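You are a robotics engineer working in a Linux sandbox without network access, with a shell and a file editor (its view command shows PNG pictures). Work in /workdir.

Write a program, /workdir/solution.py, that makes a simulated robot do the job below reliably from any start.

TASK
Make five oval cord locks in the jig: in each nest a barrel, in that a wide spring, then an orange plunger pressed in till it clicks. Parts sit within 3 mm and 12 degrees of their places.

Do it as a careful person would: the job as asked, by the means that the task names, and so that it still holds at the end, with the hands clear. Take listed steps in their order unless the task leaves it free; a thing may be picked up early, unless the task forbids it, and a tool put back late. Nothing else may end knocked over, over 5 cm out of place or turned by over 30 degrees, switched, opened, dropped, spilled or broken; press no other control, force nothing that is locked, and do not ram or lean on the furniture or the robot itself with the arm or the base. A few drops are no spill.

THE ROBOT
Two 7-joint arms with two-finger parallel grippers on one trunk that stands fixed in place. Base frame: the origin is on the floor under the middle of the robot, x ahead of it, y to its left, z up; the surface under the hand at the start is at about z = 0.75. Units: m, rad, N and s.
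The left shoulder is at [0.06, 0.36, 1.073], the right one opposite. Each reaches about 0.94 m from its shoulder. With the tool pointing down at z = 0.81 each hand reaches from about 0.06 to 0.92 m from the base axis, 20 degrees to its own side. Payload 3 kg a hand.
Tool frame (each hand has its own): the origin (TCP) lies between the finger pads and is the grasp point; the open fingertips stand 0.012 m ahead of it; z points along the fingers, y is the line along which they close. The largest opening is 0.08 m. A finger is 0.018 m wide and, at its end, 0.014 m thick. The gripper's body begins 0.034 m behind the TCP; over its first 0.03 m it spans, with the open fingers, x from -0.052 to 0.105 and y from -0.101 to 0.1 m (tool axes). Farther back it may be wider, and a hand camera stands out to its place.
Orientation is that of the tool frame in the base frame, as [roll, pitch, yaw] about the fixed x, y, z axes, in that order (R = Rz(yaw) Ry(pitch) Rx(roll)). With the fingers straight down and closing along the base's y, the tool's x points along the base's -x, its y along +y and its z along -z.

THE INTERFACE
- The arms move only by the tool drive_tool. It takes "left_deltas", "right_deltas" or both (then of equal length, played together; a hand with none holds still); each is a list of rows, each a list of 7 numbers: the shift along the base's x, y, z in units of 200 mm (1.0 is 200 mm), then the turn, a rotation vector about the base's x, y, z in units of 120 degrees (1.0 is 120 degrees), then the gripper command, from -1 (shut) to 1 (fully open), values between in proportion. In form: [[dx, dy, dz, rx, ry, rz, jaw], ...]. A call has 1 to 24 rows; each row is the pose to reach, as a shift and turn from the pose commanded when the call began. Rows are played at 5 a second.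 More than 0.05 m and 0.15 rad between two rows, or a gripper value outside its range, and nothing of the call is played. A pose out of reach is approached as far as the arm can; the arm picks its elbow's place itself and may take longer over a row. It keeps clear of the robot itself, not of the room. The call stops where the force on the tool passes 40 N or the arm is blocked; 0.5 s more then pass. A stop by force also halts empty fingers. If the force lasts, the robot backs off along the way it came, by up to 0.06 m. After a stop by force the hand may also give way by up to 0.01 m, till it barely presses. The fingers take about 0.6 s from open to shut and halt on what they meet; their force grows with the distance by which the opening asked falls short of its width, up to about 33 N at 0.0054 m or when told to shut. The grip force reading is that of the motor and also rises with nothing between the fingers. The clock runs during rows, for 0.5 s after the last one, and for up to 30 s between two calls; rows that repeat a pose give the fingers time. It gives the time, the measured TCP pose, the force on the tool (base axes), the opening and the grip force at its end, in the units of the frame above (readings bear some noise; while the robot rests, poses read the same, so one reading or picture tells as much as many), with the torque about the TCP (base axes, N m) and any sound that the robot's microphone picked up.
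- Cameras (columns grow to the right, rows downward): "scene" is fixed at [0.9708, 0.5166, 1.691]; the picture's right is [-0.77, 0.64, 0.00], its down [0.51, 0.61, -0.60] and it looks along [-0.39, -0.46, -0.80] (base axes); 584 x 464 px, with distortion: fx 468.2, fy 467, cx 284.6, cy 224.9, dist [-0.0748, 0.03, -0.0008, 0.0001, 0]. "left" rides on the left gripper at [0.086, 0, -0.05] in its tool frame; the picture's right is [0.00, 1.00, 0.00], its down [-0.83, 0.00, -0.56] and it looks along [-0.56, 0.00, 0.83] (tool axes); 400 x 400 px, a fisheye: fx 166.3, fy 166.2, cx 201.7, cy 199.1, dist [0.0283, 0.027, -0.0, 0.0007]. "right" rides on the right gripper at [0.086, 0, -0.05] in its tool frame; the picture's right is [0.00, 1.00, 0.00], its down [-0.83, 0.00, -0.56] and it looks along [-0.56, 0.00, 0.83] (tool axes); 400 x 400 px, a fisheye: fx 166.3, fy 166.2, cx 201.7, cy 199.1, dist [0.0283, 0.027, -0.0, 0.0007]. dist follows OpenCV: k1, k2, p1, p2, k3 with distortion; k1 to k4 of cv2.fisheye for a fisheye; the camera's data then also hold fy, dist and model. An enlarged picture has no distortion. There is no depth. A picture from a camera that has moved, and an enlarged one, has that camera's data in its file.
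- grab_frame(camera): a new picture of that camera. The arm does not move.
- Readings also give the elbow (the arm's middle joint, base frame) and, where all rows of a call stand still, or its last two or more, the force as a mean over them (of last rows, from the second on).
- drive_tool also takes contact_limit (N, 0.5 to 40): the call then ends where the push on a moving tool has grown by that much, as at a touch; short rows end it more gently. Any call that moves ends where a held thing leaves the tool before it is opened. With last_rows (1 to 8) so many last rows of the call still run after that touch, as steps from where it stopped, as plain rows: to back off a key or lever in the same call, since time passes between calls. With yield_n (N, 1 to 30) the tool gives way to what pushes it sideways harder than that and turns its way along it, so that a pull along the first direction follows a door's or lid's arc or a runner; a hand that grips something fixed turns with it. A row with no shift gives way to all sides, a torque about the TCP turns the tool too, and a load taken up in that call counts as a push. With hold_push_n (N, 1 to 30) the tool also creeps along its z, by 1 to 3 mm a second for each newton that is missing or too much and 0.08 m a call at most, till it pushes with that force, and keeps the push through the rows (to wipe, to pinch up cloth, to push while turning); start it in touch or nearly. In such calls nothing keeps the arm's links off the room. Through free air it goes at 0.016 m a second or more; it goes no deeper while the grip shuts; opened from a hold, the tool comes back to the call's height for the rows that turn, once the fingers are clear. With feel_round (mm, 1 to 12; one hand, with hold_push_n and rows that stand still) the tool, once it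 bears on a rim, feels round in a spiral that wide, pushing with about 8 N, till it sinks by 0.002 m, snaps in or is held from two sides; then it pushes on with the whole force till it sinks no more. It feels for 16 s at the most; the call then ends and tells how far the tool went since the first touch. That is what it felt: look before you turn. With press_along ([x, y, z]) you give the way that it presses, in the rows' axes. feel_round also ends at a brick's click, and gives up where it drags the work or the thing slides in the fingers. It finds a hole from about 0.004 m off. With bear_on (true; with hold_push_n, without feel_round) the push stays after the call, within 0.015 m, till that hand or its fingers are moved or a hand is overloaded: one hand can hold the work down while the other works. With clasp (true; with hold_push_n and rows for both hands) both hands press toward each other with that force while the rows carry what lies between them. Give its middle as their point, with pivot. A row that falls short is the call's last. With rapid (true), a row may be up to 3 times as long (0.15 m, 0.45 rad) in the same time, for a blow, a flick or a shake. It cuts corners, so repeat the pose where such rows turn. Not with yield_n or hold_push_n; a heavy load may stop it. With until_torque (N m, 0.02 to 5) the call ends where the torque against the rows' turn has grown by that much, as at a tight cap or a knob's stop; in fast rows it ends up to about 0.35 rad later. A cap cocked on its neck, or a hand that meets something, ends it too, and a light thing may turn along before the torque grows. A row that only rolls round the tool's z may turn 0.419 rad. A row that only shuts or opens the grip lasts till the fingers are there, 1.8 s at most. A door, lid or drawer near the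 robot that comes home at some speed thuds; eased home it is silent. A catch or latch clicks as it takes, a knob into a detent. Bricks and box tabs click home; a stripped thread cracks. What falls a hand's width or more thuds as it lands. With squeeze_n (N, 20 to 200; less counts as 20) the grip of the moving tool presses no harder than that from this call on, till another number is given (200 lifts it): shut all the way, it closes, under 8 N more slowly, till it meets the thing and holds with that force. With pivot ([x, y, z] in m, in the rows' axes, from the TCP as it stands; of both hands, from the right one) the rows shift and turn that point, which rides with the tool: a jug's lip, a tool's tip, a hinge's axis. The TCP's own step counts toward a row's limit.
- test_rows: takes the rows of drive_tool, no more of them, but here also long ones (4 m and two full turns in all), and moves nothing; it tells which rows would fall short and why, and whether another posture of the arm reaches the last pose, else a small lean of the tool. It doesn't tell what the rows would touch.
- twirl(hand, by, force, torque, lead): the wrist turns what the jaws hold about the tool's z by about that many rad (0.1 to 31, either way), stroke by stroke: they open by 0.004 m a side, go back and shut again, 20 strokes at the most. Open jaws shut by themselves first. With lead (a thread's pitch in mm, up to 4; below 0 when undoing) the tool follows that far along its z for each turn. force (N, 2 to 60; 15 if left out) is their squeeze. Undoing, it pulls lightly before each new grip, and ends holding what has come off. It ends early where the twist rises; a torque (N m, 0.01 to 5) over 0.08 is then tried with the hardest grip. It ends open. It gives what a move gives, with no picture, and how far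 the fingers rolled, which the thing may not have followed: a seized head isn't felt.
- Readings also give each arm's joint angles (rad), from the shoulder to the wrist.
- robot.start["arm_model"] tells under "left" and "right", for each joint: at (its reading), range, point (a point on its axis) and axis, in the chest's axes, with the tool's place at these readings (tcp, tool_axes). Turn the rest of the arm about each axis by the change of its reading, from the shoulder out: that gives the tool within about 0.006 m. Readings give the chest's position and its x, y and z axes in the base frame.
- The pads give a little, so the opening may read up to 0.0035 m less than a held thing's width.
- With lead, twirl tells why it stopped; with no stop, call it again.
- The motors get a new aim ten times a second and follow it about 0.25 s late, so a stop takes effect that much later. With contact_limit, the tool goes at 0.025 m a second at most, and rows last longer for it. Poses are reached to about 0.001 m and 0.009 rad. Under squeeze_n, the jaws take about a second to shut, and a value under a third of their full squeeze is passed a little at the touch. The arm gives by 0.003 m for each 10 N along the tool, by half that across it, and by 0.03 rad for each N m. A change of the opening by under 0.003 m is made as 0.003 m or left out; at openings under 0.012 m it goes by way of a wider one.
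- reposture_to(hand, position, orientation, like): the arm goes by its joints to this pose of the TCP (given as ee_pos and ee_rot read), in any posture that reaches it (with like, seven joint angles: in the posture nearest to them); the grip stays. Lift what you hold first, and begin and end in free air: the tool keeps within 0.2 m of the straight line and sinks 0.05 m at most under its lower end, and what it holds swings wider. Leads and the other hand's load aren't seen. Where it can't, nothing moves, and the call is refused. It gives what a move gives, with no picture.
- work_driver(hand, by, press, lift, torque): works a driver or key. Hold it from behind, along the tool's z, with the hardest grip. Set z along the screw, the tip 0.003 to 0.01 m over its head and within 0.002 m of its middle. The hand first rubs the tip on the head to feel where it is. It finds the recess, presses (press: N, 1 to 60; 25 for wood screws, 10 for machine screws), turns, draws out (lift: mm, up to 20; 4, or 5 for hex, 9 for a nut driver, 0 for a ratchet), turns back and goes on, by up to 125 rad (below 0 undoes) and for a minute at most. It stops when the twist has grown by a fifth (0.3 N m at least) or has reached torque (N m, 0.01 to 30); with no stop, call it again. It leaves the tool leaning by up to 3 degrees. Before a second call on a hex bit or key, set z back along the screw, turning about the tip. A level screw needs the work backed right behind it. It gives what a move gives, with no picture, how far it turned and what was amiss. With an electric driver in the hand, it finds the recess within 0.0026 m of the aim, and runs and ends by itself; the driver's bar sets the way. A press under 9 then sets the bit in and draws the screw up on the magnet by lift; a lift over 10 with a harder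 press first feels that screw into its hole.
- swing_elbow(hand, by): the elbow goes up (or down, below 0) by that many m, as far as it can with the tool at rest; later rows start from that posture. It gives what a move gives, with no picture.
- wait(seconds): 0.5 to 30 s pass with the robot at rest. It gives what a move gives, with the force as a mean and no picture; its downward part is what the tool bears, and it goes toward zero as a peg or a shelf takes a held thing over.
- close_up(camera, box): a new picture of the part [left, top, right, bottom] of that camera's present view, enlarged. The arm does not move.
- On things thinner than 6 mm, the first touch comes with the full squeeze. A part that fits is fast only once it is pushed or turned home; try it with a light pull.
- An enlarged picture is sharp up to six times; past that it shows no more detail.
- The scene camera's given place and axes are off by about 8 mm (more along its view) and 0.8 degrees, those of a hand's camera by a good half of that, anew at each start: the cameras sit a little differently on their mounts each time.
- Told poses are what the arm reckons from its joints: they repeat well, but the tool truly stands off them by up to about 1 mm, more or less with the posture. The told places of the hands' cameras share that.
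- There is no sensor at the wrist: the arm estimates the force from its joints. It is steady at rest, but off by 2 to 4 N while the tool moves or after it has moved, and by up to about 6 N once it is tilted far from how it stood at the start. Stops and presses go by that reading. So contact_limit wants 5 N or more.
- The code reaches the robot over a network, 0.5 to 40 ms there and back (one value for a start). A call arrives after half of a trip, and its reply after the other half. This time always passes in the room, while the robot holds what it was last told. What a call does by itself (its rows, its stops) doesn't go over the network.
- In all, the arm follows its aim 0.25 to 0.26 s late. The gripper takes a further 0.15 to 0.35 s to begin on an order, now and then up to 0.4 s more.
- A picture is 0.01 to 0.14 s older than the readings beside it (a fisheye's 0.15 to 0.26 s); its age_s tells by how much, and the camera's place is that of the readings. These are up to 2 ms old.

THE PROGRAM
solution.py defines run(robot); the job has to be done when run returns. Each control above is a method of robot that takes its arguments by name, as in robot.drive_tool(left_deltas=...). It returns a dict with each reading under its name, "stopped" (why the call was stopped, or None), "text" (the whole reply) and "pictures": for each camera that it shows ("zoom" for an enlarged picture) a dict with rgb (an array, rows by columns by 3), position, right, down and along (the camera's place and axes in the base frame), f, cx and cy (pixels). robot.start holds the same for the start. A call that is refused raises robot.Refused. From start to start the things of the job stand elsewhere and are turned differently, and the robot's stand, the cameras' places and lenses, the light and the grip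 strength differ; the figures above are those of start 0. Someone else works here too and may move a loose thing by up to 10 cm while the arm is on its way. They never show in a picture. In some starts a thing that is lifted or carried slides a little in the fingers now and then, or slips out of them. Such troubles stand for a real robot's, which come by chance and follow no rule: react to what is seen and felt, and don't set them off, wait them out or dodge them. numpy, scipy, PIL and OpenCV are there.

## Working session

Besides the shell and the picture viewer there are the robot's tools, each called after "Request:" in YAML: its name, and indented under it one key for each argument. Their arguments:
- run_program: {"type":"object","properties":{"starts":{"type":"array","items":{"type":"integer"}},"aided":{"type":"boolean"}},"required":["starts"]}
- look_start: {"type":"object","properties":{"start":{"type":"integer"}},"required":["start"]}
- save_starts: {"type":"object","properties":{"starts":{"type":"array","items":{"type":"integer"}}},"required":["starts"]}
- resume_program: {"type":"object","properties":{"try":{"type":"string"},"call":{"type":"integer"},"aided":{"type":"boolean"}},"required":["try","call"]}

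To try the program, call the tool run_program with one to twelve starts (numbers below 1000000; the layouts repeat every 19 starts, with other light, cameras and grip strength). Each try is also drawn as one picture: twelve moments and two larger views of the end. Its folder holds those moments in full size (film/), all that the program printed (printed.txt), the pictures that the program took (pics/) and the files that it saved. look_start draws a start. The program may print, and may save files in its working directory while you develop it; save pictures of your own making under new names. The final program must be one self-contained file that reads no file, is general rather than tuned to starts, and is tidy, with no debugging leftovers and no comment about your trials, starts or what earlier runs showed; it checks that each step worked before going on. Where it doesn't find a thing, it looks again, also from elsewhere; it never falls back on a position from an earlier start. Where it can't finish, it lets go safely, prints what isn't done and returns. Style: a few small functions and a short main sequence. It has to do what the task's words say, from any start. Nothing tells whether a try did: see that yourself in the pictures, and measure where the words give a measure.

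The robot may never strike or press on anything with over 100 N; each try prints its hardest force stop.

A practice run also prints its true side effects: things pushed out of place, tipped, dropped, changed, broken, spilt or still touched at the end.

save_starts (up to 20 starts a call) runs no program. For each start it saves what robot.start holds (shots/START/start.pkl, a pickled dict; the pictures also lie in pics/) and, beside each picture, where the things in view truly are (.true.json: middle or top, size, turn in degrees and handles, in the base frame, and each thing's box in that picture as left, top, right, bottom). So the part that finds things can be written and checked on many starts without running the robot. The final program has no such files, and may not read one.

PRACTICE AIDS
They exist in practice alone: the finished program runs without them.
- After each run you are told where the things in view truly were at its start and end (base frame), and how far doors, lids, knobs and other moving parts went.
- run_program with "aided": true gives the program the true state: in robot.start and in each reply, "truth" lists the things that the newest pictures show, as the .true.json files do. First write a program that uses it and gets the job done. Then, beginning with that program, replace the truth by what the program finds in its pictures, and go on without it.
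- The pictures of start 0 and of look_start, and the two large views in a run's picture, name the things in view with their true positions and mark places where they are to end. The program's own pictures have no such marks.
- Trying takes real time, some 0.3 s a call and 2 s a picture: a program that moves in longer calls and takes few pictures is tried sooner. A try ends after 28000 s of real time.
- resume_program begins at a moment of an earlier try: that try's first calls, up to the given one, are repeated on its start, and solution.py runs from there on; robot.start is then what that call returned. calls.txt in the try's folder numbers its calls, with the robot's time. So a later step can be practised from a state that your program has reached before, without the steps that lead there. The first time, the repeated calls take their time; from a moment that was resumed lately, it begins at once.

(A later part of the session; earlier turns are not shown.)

```bash
cd /workdir; cat src/a_*.py src/d_*.py src/e_*.py
```

```text
"""Assemble five oval cord locks in the jig: barrels, then springs, then plungers.

Lengths are in mm, angles in degrees, poses are 4x4 matrices.  A part's z axis points up
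once it is fitted, its y axis lies along the oval's width, its x axis along the cord hole.
"""
from contextlib import suppress
from copy import copy
from dataclasses import dataclass
from functools import cache, cached_property
from itertools import pairwise, product

import cv2
import numpy as np
from numpy.lib.stride_tricks import sliding_window_view
from scipy.spatial.transform import Rotation

# ---------------------------------------------------------------- poses

inv, norm = np.linalg.inv, np.linalg.norm
UP = np.array([0.0, 0.0, 1.0])


def pose(place=(0, 0, 0), yaw=0.0, tilt=0.0, spin=0.0):
    """A pose from a place and turns about z, the new y and the new z."""
    out = np.eye(4)
    out[:3, :3] = Rotation.from_euler("ZYZ", [yaw, tilt, spin], degrees=True).as_matrix()
    out[:3, 3] = place
    return out


def shifted(at, by):
    out = at.copy()
    out[:3, 3] += by
    return out


def turned(at, by):
    out = at.copy()
    out[:3, :3] = Rotation.from_rotvec(by, degrees=True).as_matrix() @ at[:3, :3]
    return out


def apply(at, points):
    return np.asarray(points, float) @ at[:3, :3].T + at[:3, 3]


def unit(v):
    return v / (np.linalg.norm(v, axis=-1, keepdims=True) + 1e-12)


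def difference(a, b):
    """The shift and the rotation vector that lead from pose b to pose a."""
    turn = Rotation.from_matrix(a[:3, :3] @ b[:3, :3].T).as_rotvec(degrees=True)
    return a[:3, 3] - b[:3, 3], turn


def close(a, b, distance, angle):
    shift, turn = difference(a, b)
    return norm(shift) < distance and norm(turn) < angle


def tilt_of(at):
    return np.degrees(np.arccos(np.clip(at[2, 2], -1, 1)))


def bearing(v):
    return np.degrees(np.arctan2(v[1], v[0]))


# ---------------------------------------------------------------- shapes
# A shape's edges(eye) gives rows of a point and a short step along the visible edge there.


def trace(points):
    points = np.asarray(points, float)
    return np.hstack([(points[1:] + points[:-1]) / 2, np.diff(points, axis=0)])


def ring(a, b, centre, count=32):
    t = (np.arange(count) + 0.5) * 2 * np.pi / count
    step = np.c_[-a * np.sin(t), b * np.cos(t), 0 * t] * 2 * np.pi / count
    return np.hstack([np.c_[a * np.cos(t), b * np.sin(t), 0 * t] + centre, step])


class Wireframe:
    def __init__(self, pieces):
        self.rows = np.vstack(pieces)

    def edges(self, eye):
        return self.rows


class OvalBody:
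    """A turned profile of (z, half width), flattened to an oval, with a cord hole across it."""

    def __init__(self, name, colour, profile, flat, creases, hole, bore=((0, -1),)):
        self.name, self.colour, self.flat, self.bore = name, colour, flat, np.array(bore).T
        self.z, self.r = np.array(profile, float).T
        self.slopes = np.diff(self.r) / np.diff(self.z)
        self.rings = np.array([ring(r * flat, r, (0, 0, z)) for z, r in profile])
        t = np.linspace(0, 2 * np.pi, 21)
        y, z = hole[1] * np.cos(t), hole[0] + hole[1] * np.sin(t)
        rims = [trace(np.c_[side * flat * np.sqrt(r ** 2 - y ** 2), y, z]) for side in (1, -1)
                for r in (np.interp(z, self.z, self.r), np.interp(z, *self.bore)) if r[0] > 0]
        self.creases = np.vstack(rims + [ring(r * flat, r, (0, 0, z)) for z, r in creases])

    def contains(self, points, skin=0.12):
        x, y, z = np.moveaxis(points, -1, 0)
        r = np.hypot(x / self.flat, y)
        return (r < np.interp(z, self.z, self.r, 0, 0) - skin) & (r > np.interp(z, *self.bore, -1) + skin)

    def edges(self, eye):
        squash = np.array([self.flat, 1, 1])
        ex, ey, ez = eye / squash
        z = np.arange(self.z[0] + 0.5, self.z[-1], 1.5)
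        r, slope = np.interp(z, self.z, self.r), self.slopes[np.searchsorted(self.z, z) - 1]
        cosine = (r + slope * (ez - z)) / (np.hypot(ex, ey) + 1e-9)
        z, r, slope, cosine = np.array([z, r, slope, cosine])[:, abs(cosine) < 1]
        rows = [self.creases]
        for side in (1, -1):
            t = np.arctan2(ey, ex) + side * np.arccos(cosine)
            out = np.c_[self.flat * np.cos(t), np.sin(t)]
            rows.append(np.c_[r[:, None] * out, z, 1.5 * slope[:, None] * out, 1.5 + 0 * z])
        points = self.rings[..., :3] / squash
        outward = (points[..., :2] * ([ex, ey] - points[..., :2])).sum(-1) / self.r[:, None]
        slopes, rise = np.r_[1e3, self.slopes, -1e3][:, None], (ez - self.z)[:, None]
        rows.append(self.rings[(outward > slopes[:-1] * rise) != (outward > slopes[1:] * rise)])
        rows = np.vstack(rows)
        rays = rows[:, :3] + np.r_[0.7, 1.5, 3:27:2][:, None, None] * unit(eye - rows[:, :3])
        return rows[~self.contains(rays).any(0)]


class Coil:
    """A wire that has risen to the given heights after the given turns."""

    def __init__(self, name, radius, wire, turns, heights):
        self.name, self.wire, self.flat = name, wire, 1.0
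        self.z, self.r = np.array([heights[0] - wire, heights[-1] + wire]), np.full(2, radius + wire)
        t = np.linspace(0, turns[-1], 89)
        self.rows = trace(np.c_[radius * np.cos(2 * np.pi * t), radius * np.sin(2 * np.pi * t),
                                np.interp(t, turns, heights)])

    def edges(self, eye):
        points, steps = np.hsplit(self.rows, 2)
        aside = self.wire * unit(np.cross(steps, eye - points))
        return np.vstack([np.c_[points + aside, steps], np.c_[points - aside, -steps]])

    def glints(self, eye, up):
        """The stretches of wire that lie level enough to shine."""
        return self.rows[abs(unit(self.rows[:, 3:]) @ up) < 0.7]


class Sunk:
    """A shape that is hidden below a height."""

    def __init__(self, shape, level):
        self.shape, self.level = shape, level

    def edges(self, eye):
        rows = self.shape.edges(eye)
        return rows[rows[:, 2] > self.level]


BARREL = OvalBody("barrel", "grey",
                  [(-14.5, 10.4), (-13.3, 11.2), (-7, 12.7), (0, 13), (7, 12.65), (14.5, 11.4)],
                  0.82, creases=[(-14.5, 10.4), (14.5, 11.4), (14.5, 9.35), (13.3, 8.5)],
                  hole=(1.8, 3.7), bore=[(-12, 8.5), (13.3, 8.5), (14.5, 9.35)])
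PLUNGER = OvalBody("plunger", "orange",
                   [(-14, 7.1), (-12.6, 8.1), (6, 8.1), (6.01, 10.2), (12.5, 10.2), (14.1, 8.9)],
                   0.81, creases=[(6, 10.2)], hole=(-6.5, 3.3))
SPRING = Coil("spring", 5.48, 0.35, turns=[0, 0.7, 4.8, 5.5], heights=[-7.25, -6.45, 6.45, 7.25])
HELD_SPRING = copy(SPRING)  # near enough to be fitted by its edges, on any background
LAYERS = (BARREL, SPRING, PLUNGER)

NESTS = [46.0 * k for k in range(-2, 3)]
NEST = Wireframe([ring(12.2, 14.6, (0, 0, -4.8), 48)])
JIG_CORNERS = np.array([(30, 125, 0), (-30, 125, 0), (-30, -125, 0), (30, -125, 0)])
JIG = Wireframe([ring(12.2, 14.6, (0, y, 0)) for y in NESTS]
                + [trace(np.linspace(a, b, int(norm(a - b) / 4)))
                   for a, b in zip(JIG_CORNERS, np.roll(JIG_CORNERS, 1, 0))])
# The edges of a finger that the hand's camera sees; tool axes, y counted from the pad's face.
FINGER_EDGES = np.array([[(7.62, 1.5, 10.32), (7.7, 12, 10.36)], [(8.83, 9.39, -5.49), (8.76, 9.35, 9)],
                         [(9, 14.09, -5.5), (8.95, 14, 9)], [(8, 8.01, -6.12), (-8, 7.9, -6.2)],
                         [(-8.54, 0.51, -5.78), (-8.66, 7.51, -5.92)],
                         [(9.14, 16.34, -7.8), (9.68, 21.19, -15.91)],
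                         [(-9.11, 8.96, -8.02), (-9.78, 14.05, -16.99)]])

FINGERS = Wireframe([trace(np.linspace(*(edge + [0, 40, 0]) * [1, side, 1], 7))
                     for edge in FINGER_EDGES for side in (1, -1)])

# ---------------------------------------------------------------- the workplace

TABLE = 750.0
JIG_HEIGHT = 30.7


def box(x0, x1, y0, y1, z=0):
    return np.array([(x0, y0, z), (x1, y0, z), (x1, y1, z), (x0, y1, z)], float)


# The fixed things of the workplace, as their tops in the frame of the jig's top.
FIXTURES = {"board": box(-175, 55, -320, 320, -22),
            "jig": JIG_CORNERS,
            "dish rim": ring(86, 86, (-50, 225, -13.5))[:, :3],
            "dish floor": ring(76, 76, (-50, 225, -19.8))[:, :3],
            "fringe of the heap": box(94, 400, 60, 400, -22),
            "heap": box(110, 400, 60, 400, -14),
            "bowl": ring(110, 110, (150, 465, 25))[:, :3],
            "stock box": [(x, y, 110) for x, y in [(51, -287), (70, 87), (420, 69), (400, -305)]],
            "leaflet": [(-160, -445, 235), (330, -325, 235), (330, -900, 235), (-160, -900, 235)],
            "cupboard": box(-335, 400, -900, -615, 900)}
SEARCH_AREA = box(-220, 200, -395, 425)
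SET_DOWN_AREA = box(-150, -70, -240, 120)


class Bench:
    """Where the jig stands, which parts lie about or are fitted, and how high everything is."""
    ORIGIN = np.array([0, -1000])

    def __init__(self):
        self.jig, self.loose, self.nests = None, [], {y: [] for y in NESTS}
        self.clicked, self.setbacks = set(), []
        self.floor = np.full((2000, 1400), TABLE, np.float32)

    def lay_out(self, jig):
        self.jig, self.floor[:] = jig, jig[2, 3] - JIG_HEIGHT
        for top in FIXTURES.values():
            self.paint(self.floor, apply(jig, top))

    def paint(self, heights, points):
        hull = cv2.convexHull(np.rint(points[:, :2] - self.ORIGIN).astype(np.int32))
        cv2.fillConvexPoly(heights, hull, points[:, 2].max())

    def heights(self, margin, without=None):
        """A map of the tops of all things, each grown sideways by a margin."""
        tops = np.zeros_like(self.floor)
        for part in sum(self.nests.values(), [part for part in self.loose if part.score > SURE]):
            if part is not without and part.points[:, 2].max() > self.under(tops, part.place):
                self.paint(tops, part.points)
        disc = cv2.getStructuringElement(cv2.MORPH_ELLIPSE, (2 * margin + 1,) * 2)
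        return cv2.dilate(np.maximum(tops, self.floor), disc)

    def under(self, heights, points):
        x, y = np.moveaxis((points[..., :2] - self.ORIGIN + 0.5).astype(int), -1, 0)
        return heights[y.clip(0, len(heights) - 1), x.clip(0, heights.shape[1] - 1)]

    def gaps(self, heights, tools, hand):
        """For each tool pose, how far the hand's points stay above the heights."""
        points = hand @ tools[:, :3, :3].transpose(0, 2, 1) + tools[:, None, :3, 3]
        return (points[..., 2] - self.under(heights, points)).min(1)

    def spots(self, area, step):
        """Points on the floor, in a grid over an area of the jig's frame."""
        (x0, y0, _), (x1, y1, _) = area.min(0), area.max(0) + 1
        points = apply(self.jig, list(product(np.arange(x0, x1, step), np.arange(y0, y1, step), [0])))
        return np.c_[points[:, :2], self.under(self.floor, points)]

    def nest_at(self, point, within=14):
        return next((y for y in NESTS if norm((apply(self.jig, (0, y, 0)) - point)[:2]) < within), None)

    def waiting_for(self, shape):
        return [nest for nest, parts in self.nests.items() if len(parts) == LAYERS.index(shape)]

    def setbacks_at(self, part):
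        """The poses at which an attempt near a part has failed."""
        return np.reshape([at for at in self.setbacks if norm(at[:3, 3] - part.place) < 20], (-1, 4, 4))

    def in_sight(self, view, part, margin):
        return self.nest_at(part.place) is None and view.shows(view.project(part.points), margin).all()

    def note(self, view):
        """Add the loose parts that a picture shows to those that are known."""
        spots = self.spots(SEARCH_AREA, 30)
        around = np.array(list(product(range(-15, 16, 5), range(-15, 16, 5), [10])))
        found = [rough_fit(shape, view, spot, 17)
                 for spot in busy_spots(view, spots[spots[:, 2] < self.jig[2, 3] + 1])
                 for shape in LAYERS if colour_share(shape, view, spot + around) > 0.05]
        self.loose = distinct(self.loose + [p for p in found if p.score > SEEN and self.in_sight(view, p, 2)])

# ---------------------------------------------------------------- the arms


class Mishap(Exception):
    """A step did not go as it should."""


def tool_pose(place, yaw=0.0, lean=0.0):
    """Fingers down; a lean above 0 tips them forward and lowers the hand's camera."""
    return pose(place, yaw, 180 - lean)


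def slab(profile, y0, y1, step):
    """Points on a line of (x, z) corners that is drawn out along y."""
    corners = np.array(profile, float)
    line = np.vstack([np.linspace(a, b, int(norm(a - b) / step) + 2) for a, b in pairwise(corners)])
    return np.array([(x, y, z) for x, z in line for y in np.linspace(y0, y1, (y1 - y0) // step + 2)])


# The hand's underside in tool axes; for a finger, y is counted from the face of the opened pad.
FINGER = np.vstack([slab([(-9, -6), (-9, 12), (9, 12), (9, -6)], -4, 14, 5),
                    slab([(-10, -14), (-9, -8), (9, -8), (10, -14)], 8, 18, 11),
                    slab([(-11, -37), (-10, -18), (10, -18), (11, -37)], 12, 26, 9)])
HAND = np.vstack([slab([(-30, -90), (-19, -36), (19, -36), (30, -90)], -101, 101, 15),
                  slab([(-55, -90), (-55, -46), (-29, -46)], -45, 45, 9),
                  slab([(30, -80), (75, -66), (97, -52), (112, -73), (80, -110)], -22, 22, 12),
                  slab([(-55, -270), (-55, -90), (55, -90), (55, -270)], -55, 55, 25)])
PLAY = 7  # how much wider than a part the fingers open


def fingers(opening):
    return np.vstack([(FINGER + [0, opening / 2, 0]) * [1, side, 1] for side in (1, -1)])


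class Arm:
    def __init__(self, robot, side, bench):
        self.robot, self.side, self.bench, self.reading = robot, side, bench, robot.start
        self.other, self.raised, self.opening = None, None, 80
        model, self.lens = robot.start["arm_model"][side], robot.start["pictures"][side]
        self.shoulder = 1000 * (np.array(robot.start["chest position"]) + model["point"][0])
        self.wrist_middle = np.degrees(np.mean(model["range"][6]))
        camera = pose(1000 * np.array(self.lens["position"]))
        axes = np.transpose([self.lens[axis] for axis in ("right", "down", "along")])
        camera[:3, :3] = Rotation.from_matrix(axes).as_matrix()
        self.mount = inv(self.tool) @ camera

    @property
    def tool(self):
        at = pose(1000 * np.array(self.reading[self.side + "_ee_pos"]))
        at[:3, :3] = Rotation.from_euler("xyz", self.reading[self.side + "_ee_rot"]).as_matrix()
        return at

    @property
    def width(self):
        return 1000 * self.reading[self.side + "_grip_width"]

    @property
    def roll(self):
        """How far the upper arm is rolled from elbow up, in rad."""
        return abs(self.reading[self.side + "_joint angles"][2])

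    @property
    def holding(self):
        return self.opening == 0 and self.width > 5

    @property
    def home(self):
        """Where the hand waits: as far to its own side as the furniture allows."""
        tools = np.array([tool_pose((400, k * self.shoulder[1], TABLE + 380)) for k in (1.07, 0.93, 0.8)])
        return tools[np.argmax(self.bench.gaps(self.bench.floor, tools, HAND * [1, 1.3, 1]) > 0)]

    @property
    def parked(self):
        return close(self.tool, self.home, 10, 10)

    def yaw(self, tools):
        """The easiest yaw at the tools' places, and how far they are twisted from it."""
        easiest = bearing((tools[..., :3, 3] - self.shoulder).T) - self.wrist_middle
        return easiest, (bearing(tools[..., :3, 1].T) + 90 - easiest) % 360 - 180

    def strain(self, tools):
        """How awkward tool poses are; infinite where they are clearly out of reach."""
        along = tools[..., :3, 2]
        wrist = tools[..., :3, 3] - 207 * along - self.shoulder
        stretch = np.hypot(norm(np.cross(wrist, along), axis=-1) - 88, (wrist * along).sum(-1))
        twist = abs(self.yaw(tools)[1])
        tip = 1 + along[..., 2]
        cost = 4 * tip + (tip / 0.53) ** 6 + (stretch / 700) ** 20 + (twist / 150) ** 4
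        return np.where((stretch < 708) & (twist < 170), cost, np.inf)

    def rows(self, tools):
        steps = (difference(tool, self.tool) for tool in tools)
        return {self.side + "_deltas": [np.r_[shift / 200, turn / 120, self.opening / 40 - 1].tolist()
                                        for shift, turn in steps]}

    def play(self, tools, **options):
        """Move through tool poses; tell why the arm stopped, if it did."""
        for first in range(0, len(tools) - 1, 23):
            some = tools[first:first + 24]
            self.reading = self.robot.drive_tool(**self.rows(some), **options)
            if any(sound in str(self.reading.get("heard")) for sound in ("snap", "click")):
                self.bench.clicked.add(self.bench.nest_at(self.tool[:3, 3], 23))
            if self.reading["stopped"] or not close(self.tool, some[-1], 12, 5):
                return self.reading["stopped"] or "out of reach"
        return None

    def grip(self, opening):
        self.opening = opening
        self.play([self.tool] * 5)

    def route(self, start, goal):
        """Tool poses that lead up, across and down to a goal, clear of everything."""
        twist = sum(self.yaw(goal)) - sum(self.yaw(start))
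        shift, tip = difference(turned(goal, -twist * UP), start)
        count = int(max(norm(shift) / (12 if self.holding else 40), np.hypot(twist, norm(tip)) / 7)) + 2
        way = np.array([turned(turned(shifted(start, s * shift), s * tip), s * twist * UP)
                        for s in np.linspace(0, 1, count)])
        hand = np.vstack([HAND, fingers(self.width), fingers(self.opening) + 18 * UP * self.holding])
        heights = np.maximum(self.bench.heights(6), TABLE + 38)
        safe = (way[:, 2, 3] - self.bench.gaps(heights, way, hand)).max() + 8
        way[:, 2, 3] = way[:, 2, 3].clip(safe)
        return [*straight(start, way[0], 25), *way, *straight(way[-1], goal, 25)]

    def can_visit(self, goals):
        """Whether the arm reaches the goals in turn, with some twist and bend of the wrist to spare."""
        self.get_ready()
        tools = []
        for start, goal in pairwise([self.tool, *goals]):
            way = self.route(start, goal)
            spare = 3 * np.sign(self.yaw(goal)[1]) * UP + 5 * unit(np.cross(goal[:3, 3] - self.shoulder, UP))
            tools += [way[int(k)] for k in np.linspace(1, len(way) - 1, 24 // len(goals) - 1)]
            tools.append(turned(goal, spare))
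        return "every row is in reach" in self.robot.test_rows(**self.rows(tools))["text"]

    def follow(self, tools):
        stopped = self.play([*tools, *[tools[-1]] * 3])
        if stopped == "out of reach" and not self.holding:
            self.untangle()
        if stopped or not close(self.tool, tools[-1], 4, 3):
            raise Mishap(f"the {self.side} hand did not arrive ({stopped or 'it fell short'})")

    def untangle(self):
        """Back off into free air, and there take the arm's first posture again."""
        free = np.array([490, 0.55 * self.shoulder[1], TABLE + 350])
        self.lift(50)
        self.raise_elbow()
        if self.play(self.route(self.tool, tool_pose(free))):
            self.play(straight(self.tool, shifted(self.tool, free - self.tool[:3, 3]), 25))
        with suppress(self.robot.Refused):
            self.reading = self.robot.reposture_to(
                hand=self.side, position=(free / 1000).tolist(), orientation=[np.pi, 0, np.pi],
                like=list(self.robot.start[self.side + "_joint angles"]))

    def raise_elbow(self):
        """Bring an elbow that has strayed to the side back up, away from the furniture."""
        if self.roll > 0.4 and not self.holding and self.reading is not self.raised:
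            with suppress(self.robot.Refused):
                self.reading = self.raised = self.robot.swing_elbow(hand=self.side, by=0.3)

    def get_ready(self):
        """Have the other arm make room, and straighten out an upper arm that has rolled over."""
        self.other.park()
        self.raise_elbow()
        if self.roll > 1.5 and not self.holding:
            self.untangle()

    def travel(self, goal):
        """Go to a goal; where the hand has to go down close beside something, it feels its way."""
        self.get_ready()
        narrow = max(0, 5 - self.bench.gaps(self.bench.heights(15), goal[None], HAND)[0])
        self.follow(self.route(self.tool, shifted(goal, narrow * UP)))
        if narrow and self.lower(goal, 5, 8) > 3:
            raise Mishap(f"the {self.side} hand met something")

    def park(self):
        if not self.parked:
            self.raise_elbow()
            self.follow(self.route(self.tool, self.home))

    def lift(self, height):
        self.play(straight(self.tool, shifted(self.tool, height * UP), 10))

    def lower(self, goal, step, force=6):
        """Go down to a goal unless something is in the way; tell how much is left."""
        self.play(straight(self.tool, goal, step), contact_limit=force)
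        return self.tool[2, 3] - goal[2, 3]

    def rest(self, goal):
        """Lower what the hand holds till it rests; an early touch counts only if it is felt twice."""
        if self.lower(goal, 1.5) > 4:
            self.lower(goal, 1.5)

    def look(self, point, radius):
        """An enlarged picture of the surroundings of a point."""
        camera = self.tool @ self.mount
        seen, lens = apply(inv(camera), point), self.lens
        angle = np.arccos(unit(seen)[2])
        middle = unit(seen[:2]) * lens["f"] * angle * np.polyval([*lens["dist"][::-1], 1], angle ** 2)
        half = int(np.clip(lens["f"] * np.arctan(radius / norm(seen)), 34, 150))
        u, v = np.clip(middle + [lens["cx"], lens["cy"]], half, len(lens["rgb"]) - half).astype(int).tolist()
        reply = self.robot.close_up(camera=self.side, box=[u - half, v - half, u + half, v + half])
        zoom = reply["pictures"]["zoom"]
        return View(zoom["rgb"], camera, zoom["f"], (zoom["cx"], zoom["cy"]))

    def watch(self, point, radius, offset):
        """Look at a point with the hand at an offset from it, or as near to that as it can be."""
        tool = tool_pose(point + offset)
        while self.strain(tool) > 0.9:
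            tool = shifted(tool, 10 * unit((self.shoulder - tool[:3, 3]) * [1, 1, 0]))
        gap = self.bench.gaps(self.bench.heights(10), tool[None], np.vstack([HAND, fingers(80)]))[0]
        self.opening = 80
        self.travel(shifted(tool, max(0, 12 - gap) * UP))
        return self.look(point, radius)

    def calibrate(self):
        """Learn how the camera really sits from how it sees the open fingers against the board."""
        for y in (0, 80, -80, 160):
            self.travel(tool_pose(apply(self.bench.jig, (-150, y + self.shoulder[1] / 5, 55))))
            tool, camera = self.tool, self.tool @ self.mount
            views = [self.look(apply(tool, (0, side * 48, -2)), 26) for side in (1, -1)]
            along = camera[:3, 2]
            guesses = [shifted(tool, depth * along) for depth in np.arange(-21, 22, 1.5)]
            guesses = [at for view in views for at in slide(FINGERS, view, guesses, 16, 17, 0.5, along)]
            seen, score = best_fit(FINGERS, views, guesses, (9, 9, 9, 1, 1, 1))
            if score > 0.55:
                self.mount = inv(refine(FINGERS, views, seen, LOOSE, reach=0.4)) @ camera
                return
        raise Mishap(f"the {self.side} camera does not show the fingers")


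def straight(start, goal, step):
    shift, turn = difference(goal, start)
    count = int(max(norm(shift) / step, norm(turn) / 7)) + 1
    return [turned(shifted(start, s * shift), s * turn) for s in np.arange(count + 1) / count]


def nearest_arm(arms, point):
    """The arm on that side; near the middle, the one that is at work."""
    return min(arms, key=lambda arm: norm(point - arm.shoulder) + 40 * arm.parked)
```

```bash
cd /workdir; cat src/f_*.py
```

```text
# ---------------------------------------------------------------- choosing a grip

PAD_OFFSETS = np.array(list(product(range(-10, 11), [0], np.arange(22, -1, -1.0))))


def waists(part):
    """Lines of points for the pads to cover: how deep a point counts, the least total, and a cost."""
    shape, tilt = part.shape, tilt_of(part.at)
    low, high, good = {BARREL: (-6, 15, 40), SPRING: (-7, 8, 14),
                       PLUNGER: (-12, -3, 24) if tilt > 160 else (6, 13, 19.5)}[shape]
    firm, whole = (apply(part.at, np.outer(np.arange(*ends), UP)) for ends in ((low, high), shape.z[[0, -1]]))
    return [(firm, 3, good, 0), (firm, 3, 0.65 * good, 1), (whole, 8, 30, 4.5), (whole, 8, 6, 8)]


def grips(part):
    """For each direction of the hand, a cost and the tool poses whose pads hold the part, best first."""
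    yaws, points = bearing(part.at[:3, 2 if part.lying else 0]) + np.arange(0, 360, 15), part.points
    for (waist, depth, least, cost), yaw, lean in product(waists(part), yaws, range(-60, 61, 5)):
        tool = tool_pose(waist.mean(0), yaw, lean)
        across = apply(inv(tool), points)[:, 1]
        tool[:3, 3] += tool[:3, 1] * (across.min() + across.max()) / 2
        x, _, z = (apply(inv(tool), waist) + PAD_OFFSETS[:, None] - 3 * UP).T
        hold = (9 - np.maximum(abs(x), abs(z))).clip(0, depth).sum(0) - 0.1 * abs(PAD_OFFSETS[:, 0])
        order = np.argsort(-hold.round(3), kind="stable")
        tools = np.repeat(tool[None], (hold >= least).sum(), 0)
        tools[:, :3, 3] -= PAD_OFFSETS[order[:len(tools)]] @ tool[:3, :3].T
        _, widthwise, endwise = abs(tool[:3, 1] @ part.at[:3, :3])
        askew = np.sqrt(1.001 - widthwise ** 2) if part.shape is not SPRING else endwise
        yield cost + 4 * askew + 6 * endwise * np.sqrt(1.001 - endwise ** 2), tools


@dataclass
class Move:
    arm: Arm
    tool: np.ndarray
    opening: float
    goal: np.ndarray


def likeness(these, those):
    """For each pair of poses, 1 if they are turned alike, falling to 0 at about 30 degrees."""
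    return (np.einsum("aij,bij->ab", these[:, :3, :3], those[:, :3, :3]) / 0.3 - 9).clip(0)


def move_costs(arm, part, tools, goals):
    """How awkward it is for an arm to bring the part to each goal with each of the tool poses."""
    end_on = (unit(tools[:, :3] @ arm.mount[:, 3] - part.place) @ part.at[:3, 2]) ** 8
    unsure = np.where(abs(tools[:, :3, 1] @ part.at[:3, 2]) > 0.2, np.inf, 4 * end_on)
    taking = arm.strain(tools) + 0.2 * arm.parked + 2 * likeness(arm.bench.setbacks_at(part), tools).sum(0)
    return [taking + arm.strain(goal @ inv(part.at) @ tools) + cost + (unsure if abs(goal[2, 2]) > 0.9 else 0)
            for goal, cost in goals]


def plan(arms, part, goals, limit=np.inf):
    """The easiest way to bring a part to one of the (pose, cost) goals, or None."""
    bench, (grip_costs, groups) = arms[0].bench, zip(*grips(part))
    near, far = bench.heights(2, part), bench.heights(6, part)
    firsts = np.array([tools[0] for tools in groups])
    openings = np.ptp(part.points @ firsts[:, :3, 1].T, axis=0) + PLAY
    carries = np.array([goal @ inv(part.at) for goal, _ in goals])
    costs = np.array([move_costs(arm, part, firsts, goals) for arm in arms]) + grip_costs

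    def clear(tools, carry, group):
        tips = fingers(openings[group])
        for heights, points, least in ((near, tips[::13], 1.3), (far, HAND[::29], 4),  # a quick sift first
                                       (near, tips, 1.3), (far, HAND, 4)):
            if len(tools):
                tools = tools[bench.gaps(heights, carry @ tools, points) > least]
        return tools

    at_part = cache(lambda group: clear(groups[group], np.eye(4), group))
    at_both = cache(lambda carry, group: clear(at_part(group), carries[carry], group)[:1].copy())
    for _ in range(60):
        order = zip(*np.unravel_index(np.argsort(costs, axis=None)[:(costs < limit).sum()], costs.shape))
        choice = next((c for c in order if len(at_part(c[2])) and len(at_both(*c[1:]))), None)
        if choice is None:
            break
        arm, carry, group = choice
        tool, costs[choice] = at_both(carry, group)[0], np.inf
        if not arms[arm].can_visit([tool]):
            costs[arm] += likeness(tool[None], firsts)
        elif not arms[arm].can_visit([tool, carries[carry] @ tool]):
            costs[arm] += 0.6 * likeness(inv(carries) @ carries[carry] @ tool, firsts)
        else:
            return Move(arms[arm], tool, openings[group], goals[carry][0])
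    return None


def set_down_goals(bench, part):
    """Poses on free spots of the board from which a part is easy to take, with their costs."""
    shape, heights, spots = part.shape, bench.heights(6, part), bench.spots(SET_DOWN_AREA, 20)
    bare = np.uint8(heights < spots[:, 2].min() + 1)
    room = bench.under(cv2.distanceTransform(bare, cv2.DIST_L2, 3), spots)
    spots = spots[room > 16]
    costs = (25 / room[room > 16]) ** 2 + (spots[:, 1] / 150) ** 2
    goals = []
    for yaw in range(90, 271, 30):
        next_grips = np.array([tool_pose(spot + 24 * UP, yaw, -52) for spot in spots])
        lying = costs + 4.5 + abs(yaw - 180) / 30 + 3 * (bench.gaps(heights, next_grips, HAND) < 6)
        ways = [(90, part.spin), (90, part.spin / 3)] if part.lying else [(110, 0), (110, 180)]
        goals += [(k, (tilt, yaw, spin), lying[k] + 3 * np.sin(np.radians(spin)) ** 2)
                  for k in np.argsort(lying)[:12:2] for tilt, spin in ways]
    for tilt, yaw in product({BARREL: [0, 8], SPRING: [0, 10, 170], PLUNGER: []}[shape], range(0, 360, 30)):
        standing = costs + abs(np.sin(np.radians(yaw))) + 4 * np.sin(np.radians(tilt))
        goals += [(k, (tilt, yaw), standing[k]) for k in np.argsort(standing)[:18:3]]
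    return [(shifted(resting(shape, *way), spots[k] + 0.5 * UP), cost) for k, way, cost in goals]
```

```bash
cd /workdir; cat src/g_*.py
```

```text
# ---------------------------------------------------------------- the steps of the job

BARREL_SEAT = 4.8  # a seated barrel's middle above the jig's top
SEAT = {BARREL: 0, SPRING: -4.5, PLUNGER: 18}  # a fitted part's middle above the barrel's
RELEASE = {BARREL: 0.3, SPRING: 16, PLUNGER: 20}  # the same, where the fingers let go
DEPTH = {BARREL: 9.5, SPRING: 6, PLUNGER: 8.5}  # how deep the part is in its hole by then
SUNK = {BARREL: Sunk(BARREL, -BARREL_SEAT), PLUNGER: Sunk(PLUNGER, -3)}


def measure_jig(arm, jig, height, least):
    """The jig's pose from two pictures taken over a guess, or None if they agree less than that."""
    views = [arm.watch(jig[:3, 3], 133, (-height / 4.4, y, height)) for y in (-65, 65)]
    guesses = slide(JIG, views[0], [shifted(jig, z * UP) for z in range(-24, 25, 3)], 35, 4, 1)
    jig, score = best_fit(JIG, views, guesses, (90, 90, 9, 0.01, 0.01, 90), reach=4)
    return jig if score > least else None


def find_jig(arms):
    for arm, (x, y) in product(arms, [(600, 0), (660, 150), (520, 200)]):
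        arm.travel(tool_pose((x, y * np.sign(arm.shoulder[1]), TABLE + 300)))
        wide = arm.look(arm.tool[:3, 3] + [50, 0, -270], 330).from_above(200, 640)
        middle = wide.eye * [1, 1, 0] + [150, 0, TABLE + JIG_HEIGHT]
        guesses = slide(JIG, wide, [pose(middle, yaw) for yaw in range(-88, 90, 4)], 250, 3, 4)
        guess, score = best_fit(JIG, [wide], guesses, (90, 90, 0.1, 0.01, 0.01, 90), reach=8)
        if score > 0.2 and (jig := measure_jig(arm, guess, 270, SEEN)) is not None:
            return jig
    raise Mishap("the jig was not found")


def set_up(arms, bench):
    """Find the jig, calibrate each camera beside it, and measure it again with them."""
    bench.lay_out(find_jig(arms))
    seen = []
    for arm in arms:
        arm.calibrate()
        if (jig := measure_jig(arm, bench.jig, 170, 0.6)) is not None:
            seen.append(difference(jig, bench.jig))
    if not seen:
        raise Mishap("the jig was lost from sight")
    shift, turn = np.mean(seen, 0)
    bench.lay_out(turned(shifted(bench.jig, shift), turn))


def survey(arms, bench, count):
    """Look over the whole workplace for loose parts afresh, for each count from another side."""
    offset = (-20 * (count % 3), (0, 25, 0, -25)[count % 4], 170 if count else 190)
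    bench.loose = [part for part in bench.loose if bench.nest_at(part.place) is not None]
    for y, x in product(np.linspace(330, -290, 5), (-145, 25, 150) if count > 1 else (-145, 25)):
        point = apply(bench.jig, (x, y, -20))
        if bench.under(bench.floor, point) < bench.jig[2, 3] + 1:
            bench.note(nearest_arm(arms, point).watch(point, 110, offset))


def inspect(arms, part):
    """Look at a remembered part and its neighbours again; give it as it rests now, or None."""
    arm = nearest_arm(arms, part.place)
    bench, side = arm.bench, np.sign(arm.shoulder[1])
    wide = arm.watch(part.place, 75, (30, -40 * side, 150))
    bench.loose = [p for p in bench.loose if not bench.in_sight(wide, p, 25)]
    bench.note(wide)
    near = [p for p in bench.loose if p.shape is part.shape and norm(p.place - part.place) < 45]
    if not near:
        return None
    part = min(near, key=lambda p: norm(p.place - part.place))
    bench.loose.remove(part)
    part = measure(part, [wide, arm.watch(part.place, 26, (10, 30 * side, 65))])
    if part.score < SEEN:
        return None
    bench.loose.append(part)
    return part


def measure(part, views):
    """The exact pose, from two views, of a part that is roughly known from the first."""
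    shape, (first, second) = part.shape, views
    other = rough_fit(shape, second, part.place * [1, 1, 0] + UP * part.points[:, 2].min(), 10)
    rays = np.transpose([part.place - first.eye, second.eye - other.place])
    crossing = first.eye + rays[:, 0] * np.linalg.lstsq(rays, second.eye - first.eye, rcond=None)[0][0]
    guesses = [other.at] + [shifted(p.at, crossing - p.place) for p in (other, part)]
    guesses = [refine(shape, views, at, LOOSE) for at in guesses]
    part = Part(shape, *close_fit(shape, views, guesses + [at @ pose(tilt=180) for at in guesses], LOOSE))
    if part.lying:  # it may be propped on an edge
        pivot = unit(np.cross(UP, part.at[:3, 2]))
        guesses = [turned(part.at, by * pivot) for by in (-24, -16, -8, 8, 16, 24)]
        propped = Part(shape, *close_fit(shape, views, guesses, LOOSE, spin=20))
        part = propped if propped.score > part.score + 0.03 else part
    if shape is SPRING and tilt_of(part.at) > 90:  # of the poses that look alike, take the plainest
        part.at = part.at @ pose(tilt=180)
    if shape is SPRING or part.lying:
        part.at = pose(part.place, bearing(part.at[:3, 2]), tilt_of(part.at), part.spin)
    return part


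def seat_of(bench, nest):
    """The pose of the barrel in a nest, as last seen or as it is to be."""
    return bench.nests[nest][0].at if bench.nests[nest] else bench.jig @ pose((0, nest, BARREL_SEAT))


def rim_of(bench, nest):
    """The middle of the opening that takes a nest's next part."""
    return apply(seat_of(bench, nest), UP * (BARREL.z[-1] if bench.nests[nest] else -BARREL_SEAT))


def nest_goals(bench, shape):
    """The poses in which a part may be let go in a waiting nest, with their costs."""
    ways = product(range(0, 360, 30), (0, 180)) if shape is SPRING else [(0, 0), (180, 0)]
    return [(seat_of(bench, nest) @ pose(RELEASE[shape] * UP, *way), 0.15 * rank)
            for way in ways for rank, nest in enumerate(bench.waiting_for(shape))]


def pick(move, part):
    """Take a part up; give its pose in the tool's frame."""
    arm = move.arm
    arm.opening = move.opening
    arm.travel(shifted(move.tool, 32 * UP))
    at, score = close_fit(part.shape, [arm.look(part.place, 22)], [part.at], (9, 9, 0.2, 1, 1, 9), spin=20)
    if score < SEEN or norm(at[:3, 3] - part.place) > 3:
        raise Mishap(f"the {part.shape.name} has moved")
    if arm.lower(shifted(move.tool, at[:3, 3] - part.place), 3) > 1.5:
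        raise Mishap(f"the fingers met something beside the {part.shape.name}")
    arm.grip(0)
    if not arm.holding or arm.width > move.opening - 3:
        raise Mishap(f"the fingers missed the {part.shape.name}")
    arm.bench.loose.remove(part)
    held = inv(arm.tool) @ at
    held[1, 3] = 0
    arm.lift(30)
    return held


def see_held(arm, shape, held):
    """Measure how a part sits in the fingers now."""
    if not arm.holding:
        raise Mishap(f"the {shape.name} slipped out of the fingers")
    tool = arm.tool
    at = tool @ held
    view = arm.look(at[:3, 3], 24)
    depths, slack = (0, -4, 4), LOOSE
    if shape is SPRING:
        shape, depths, slack = HELD_SPRING, [0], (9, 9, 0.1, 9, 9, 20)
    guesses = [turned(shifted(at, depth * view.camera[:3, 2]), turn * tool[:3, 1])
               for depth, turn in product(depths, (0, -10, 10))]
    at, score = close_fit(shape, [view], guesses, slack, 7, 20, view.camera)
    return inv(tool) @ at if score > SEEN else held


def fit_seat(bench, nest, view):
    """Measure the empty nest, or the barrel in it."""
    shape, turn = (SUNK[BARREL], 0.3) if bench.nests[nest] else (NEST, 0.01)
    guesses = slide(shape, view, [seat_of(bench, nest)], 3.5, 1, 0.4, view.camera[:3, 2])
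    at, score = best_fit(shape, [view], guesses, (0.2, 0.2, 0.2, 0.01, 0.01, turn))
    if score < SEEN:
        raise Mishap("the nest does not look as it should")
    return at


def insert(move, shape, held, nest):
    """Line the held part up over its nest and lower it in, feeling round if it meets the rim."""
    arm, bench = move.arm, move.arm.bench
    arm.travel(shifted(move.goal @ inv(held), (DEPTH[shape] + 25) * UP))
    seat = fit_seat(bench, nest, arm.look(apply(bench.jig, (0, nest, 0 if shape is BARREL else 13)), 24))
    goal = seat @ inv(seat_of(bench, nest)) @ move.goal
    held = see_held(arm, shape, held)
    for x, y in [(0, 0), (-1.6, 0), (1.6, 0), (0, 1.4), (0, -1.4), (-3, 0), (3, 0)]:
        above = shifted(goal, (x, y, DEPTH[shape] + 3.5))
        arm.follow(straight(arm.tool, above @ inv(held), 8))
        held = see_held(arm, shape, held)
        arm.follow(straight(arm.tool, above @ inv(held), 5))
        if arm.lower(shifted(goal, (x, y, 0)) @ inv(held), 1) < DEPTH[shape] - 3.5:
            return
    raise Mishap(f"the {shape.name} does not go in")


def set_down(move, shape, held):
    arm = move.arm
    arm.travel(shifted(move.goal @ inv(held), 15 * UP))
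    if abs(move.goal[2, 2]) > 0.9:
        held = see_held(arm, shape, held)
    arm.rest(move.goal @ inv(held))


def put_back(move):
    """Bring down what the hand still holds: where it was taken, or as near there as the arm gets."""
    arm = move.arm
    if arm.holding:
        arm.play(arm.route(arm.tool, shifted(move.tool, 15 * UP)))
        arm.rest(shifted(arm.tool, (move.tool[2, 3] - arm.tool[2, 3]) * UP))


def let_go(arm):
    if arm.opening == 0:
        arm.grip(max(arm.width + PLAY - 1, 14))
    arm.lift(30)


def see_fitted(arm, shape, nest):
    """The part as it sits in or on a nest, or None."""
    bench, seat = arm.bench, seat_of(arm.bench, nest)
    at, rim = shifted(seat, SEAT[shape] * UP), rim_of(bench, nest)
    if shape is SPRING:
        view = arm.watch(rim, 15, (0, 0, 170))
        mouth = apply(fit_seat(bench, nest, view), ring(6.7, 8.2, 13.5 * UP)[:, :3])
        part = Part(shape, *close_fit(shape, [view.through(mouth)], [at], (1, 1, 0.2, 1, 1, 20), 1.5))
        if part.score > 0.25:
            return Part(shape, at)
    views = [arm.watch(rim + 9 * UP, 24, (-35, y, 55)) for y in (-25, 25)]
    if shape is not SPRING:
        part = Part(shape, *close_fit(SUNK[shape], views, [shifted(at, z * UP) for z in (0, 4, 8)], LOOSE))
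    if part.score < SEEN:
        part = measure(rough_fit(shape, views[0], rim, 12), views)
    return part if part.score > SEEN else None


def press(arms, nest):
    """Press the plunger in a nest down with the shut fingers till it clicks."""
    bench = arms[0].bench
    head = apply(bench.nests[nest][-1].at, PLUNGER.z[-1] * UP)
    tools = np.array([tool_pose(head, yaw, lean) @ pose((-9 if lean else 0, 0, -12))
                      for yaw, lean in product((0, -20, 20), range(0, 41, 5))])
    tools = tools[bench.gaps(bench.heights(7), tools, HAND) > 8]
    arm, tool = min(product(arms, tools), key=lambda way: way[0].strain(way[1]) + 0.3 * way[0].parked)
    arm.opening = 0
    arm.travel(shifted(tool, 10 * UP))
    for force in (20, 30, 38):
        if nest not in bench.clicked:
            arm.follow(straight(arm.tool, shifted(tool, 3 * UP), 5))
            arm.lower(shifted(tool, -20 * UP), 1, force)
    arm.lift(30)
    if nest not in bench.clicked:
        raise Mishap("a plunger did not click")


def carry(move, part, nest):
    """Take a part up and put it into a nest or on the board; if that fails, put it back."""
    try:
        held = pick(move, part)
        if nest is None:
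            set_down(move, part.shape, held)
        else:
            insert(move, part.shape, held, nest)
    except Exception:
        move.arm.bench.setbacks.append(move.tool)
        put_back(move)
        raise
    finally:
        let_go(move.arm)


def fit(arms, part):
    """Bring a part into a nest, if need be by way of a place where it is easier to take."""
    bench, shape = arms[0].bench, part.shape
    for limit in (5.5, 7, np.inf):
        move = (plan(arms, part, nest_goals(bench, shape), limit)
                or plan(arms, part, set_down_goals(bench, part)))
        if move is None:
            break
        nest = bench.nest_at(move.goal[:3, 3])
        carry(move, part, nest)
        if nest is None:
            part = inspect(arms, Part(shape, move.goal))
        elif confirm(move.arm, shape, nest):
            return
        if part is None or nest is not None:
            raise Mishap(f"the {shape.name} does not sit where it was put")
    bench.setbacks.append(part.at)
    raise Mishap(f"no grip on the {shape.name} is free")


def choose(arms, bench, shape):
    """The next loose part of a shape, measured: first any on the jig, last those that gave trouble."""
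    for _ in range(6):
        parts = sorted((p for p in bench.loose if p.shape is shape),
                       key=lambda p: 0.05 * len(bench.setbacks_at(p)) - p.score)
        if not parts:
            break
        part = min(parts[:len(bench.waiting_for(shape))],
                   key=lambda p: (len(bench.setbacks_at(p)), p.place[2] < bench.jig[2, 3], p.place[1]))
        if measured := inspect(arms, part):
            return measured
        if part.score > SURE:
            bench.setbacks.append(part.at)
            raise Mishap(f"the {shape.name} is not where it was seen")
    raise Mishap(f"no {shape.name} is in sight")


def confirm(arm, shape, nest):
    """Count a part as fitted if it is seen in its place, and as loose if it sits askew."""
    bench, part = arm.bench, see_fitted(arm, shape, nest)
    bench.loose = [p for p in bench.loose if bench.nest_at(p.place) != nest]
    if part is None:
        return False
    shift, turn = difference(part.at, bench.jig @ pose((0, nest, BARREL_SEAT + SEAT[shape])))
    fitted = norm(shift[:2]) < 4 and abs(shift[2]) < 3 and norm(turn) < (6 if shape is BARREL else 10)
    (bench.nests[nest] if fitted else bench.loose).append(part)
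    return fitted


def search(arms, bench, count):
    """Look for loose parts afresh, and into the nests that wait for a part."""
    survey(arms, bench, count)
    for shape in LAYERS:
        for nest in bench.waiting_for(shape):
            confirm(nearest_arm(arms, seat_of(bench, nest)[:3, 3]), shape, nest)
        if bench.waiting_for(shape):
            return


def next_step(arms, bench):
    """Press a plunger that waits for it, or else fit a part of the lowest layer that lacks one."""
    for nest, parts in bench.nests.items():
        if len(parts) == len(LAYERS) and nest not in bench.clicked:
            return press(arms, nest)
    return fit(arms, choose(arms, bench, next(filter(bench.waiting_for, LAYERS))))


def undone(bench):
    stages = [shape.name for shape in LAYERS] + ["click"]
    return [f"nest {number} lacks its {stages[len(parts)]}"
            for number, (nest, parts) in enumerate(bench.nests.items(), 1)
            if len(parts) < len(LAYERS) or nest not in bench.clicked]


def assemble(arms, bench):
    """Work step by step; after a mishap, take stock again and go on."""
    failures = 0
    survey(arms, bench, 0)
    while undone(bench) and failures < 10:
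        try:
            if failures:
                search(arms, bench, failures)
            next_step(arms, bench)
            failures = 0
        except Mishap as mishap:
            print(f"Looking again: {mishap}.")
            failures += 1


def run(robot):
    bench = Bench()
    arms = right, left = Arm(robot, "right", bench), Arm(robot, "left", bench)
    right.other, left.other = left, right
    try:
        set_up(arms, bench)
        assemble(arms, bench)
    except (Mishap, robot.Refused) as mishap:
        print(f"Stopped: {mishap}.")
    for arm in arms:
        with suppress(Mishap, robot.Refused):
            arm.park()
    print("Not done: " + ", ".join(undone(bench)) if undone(bench) else "All five cord locks are made.")
```

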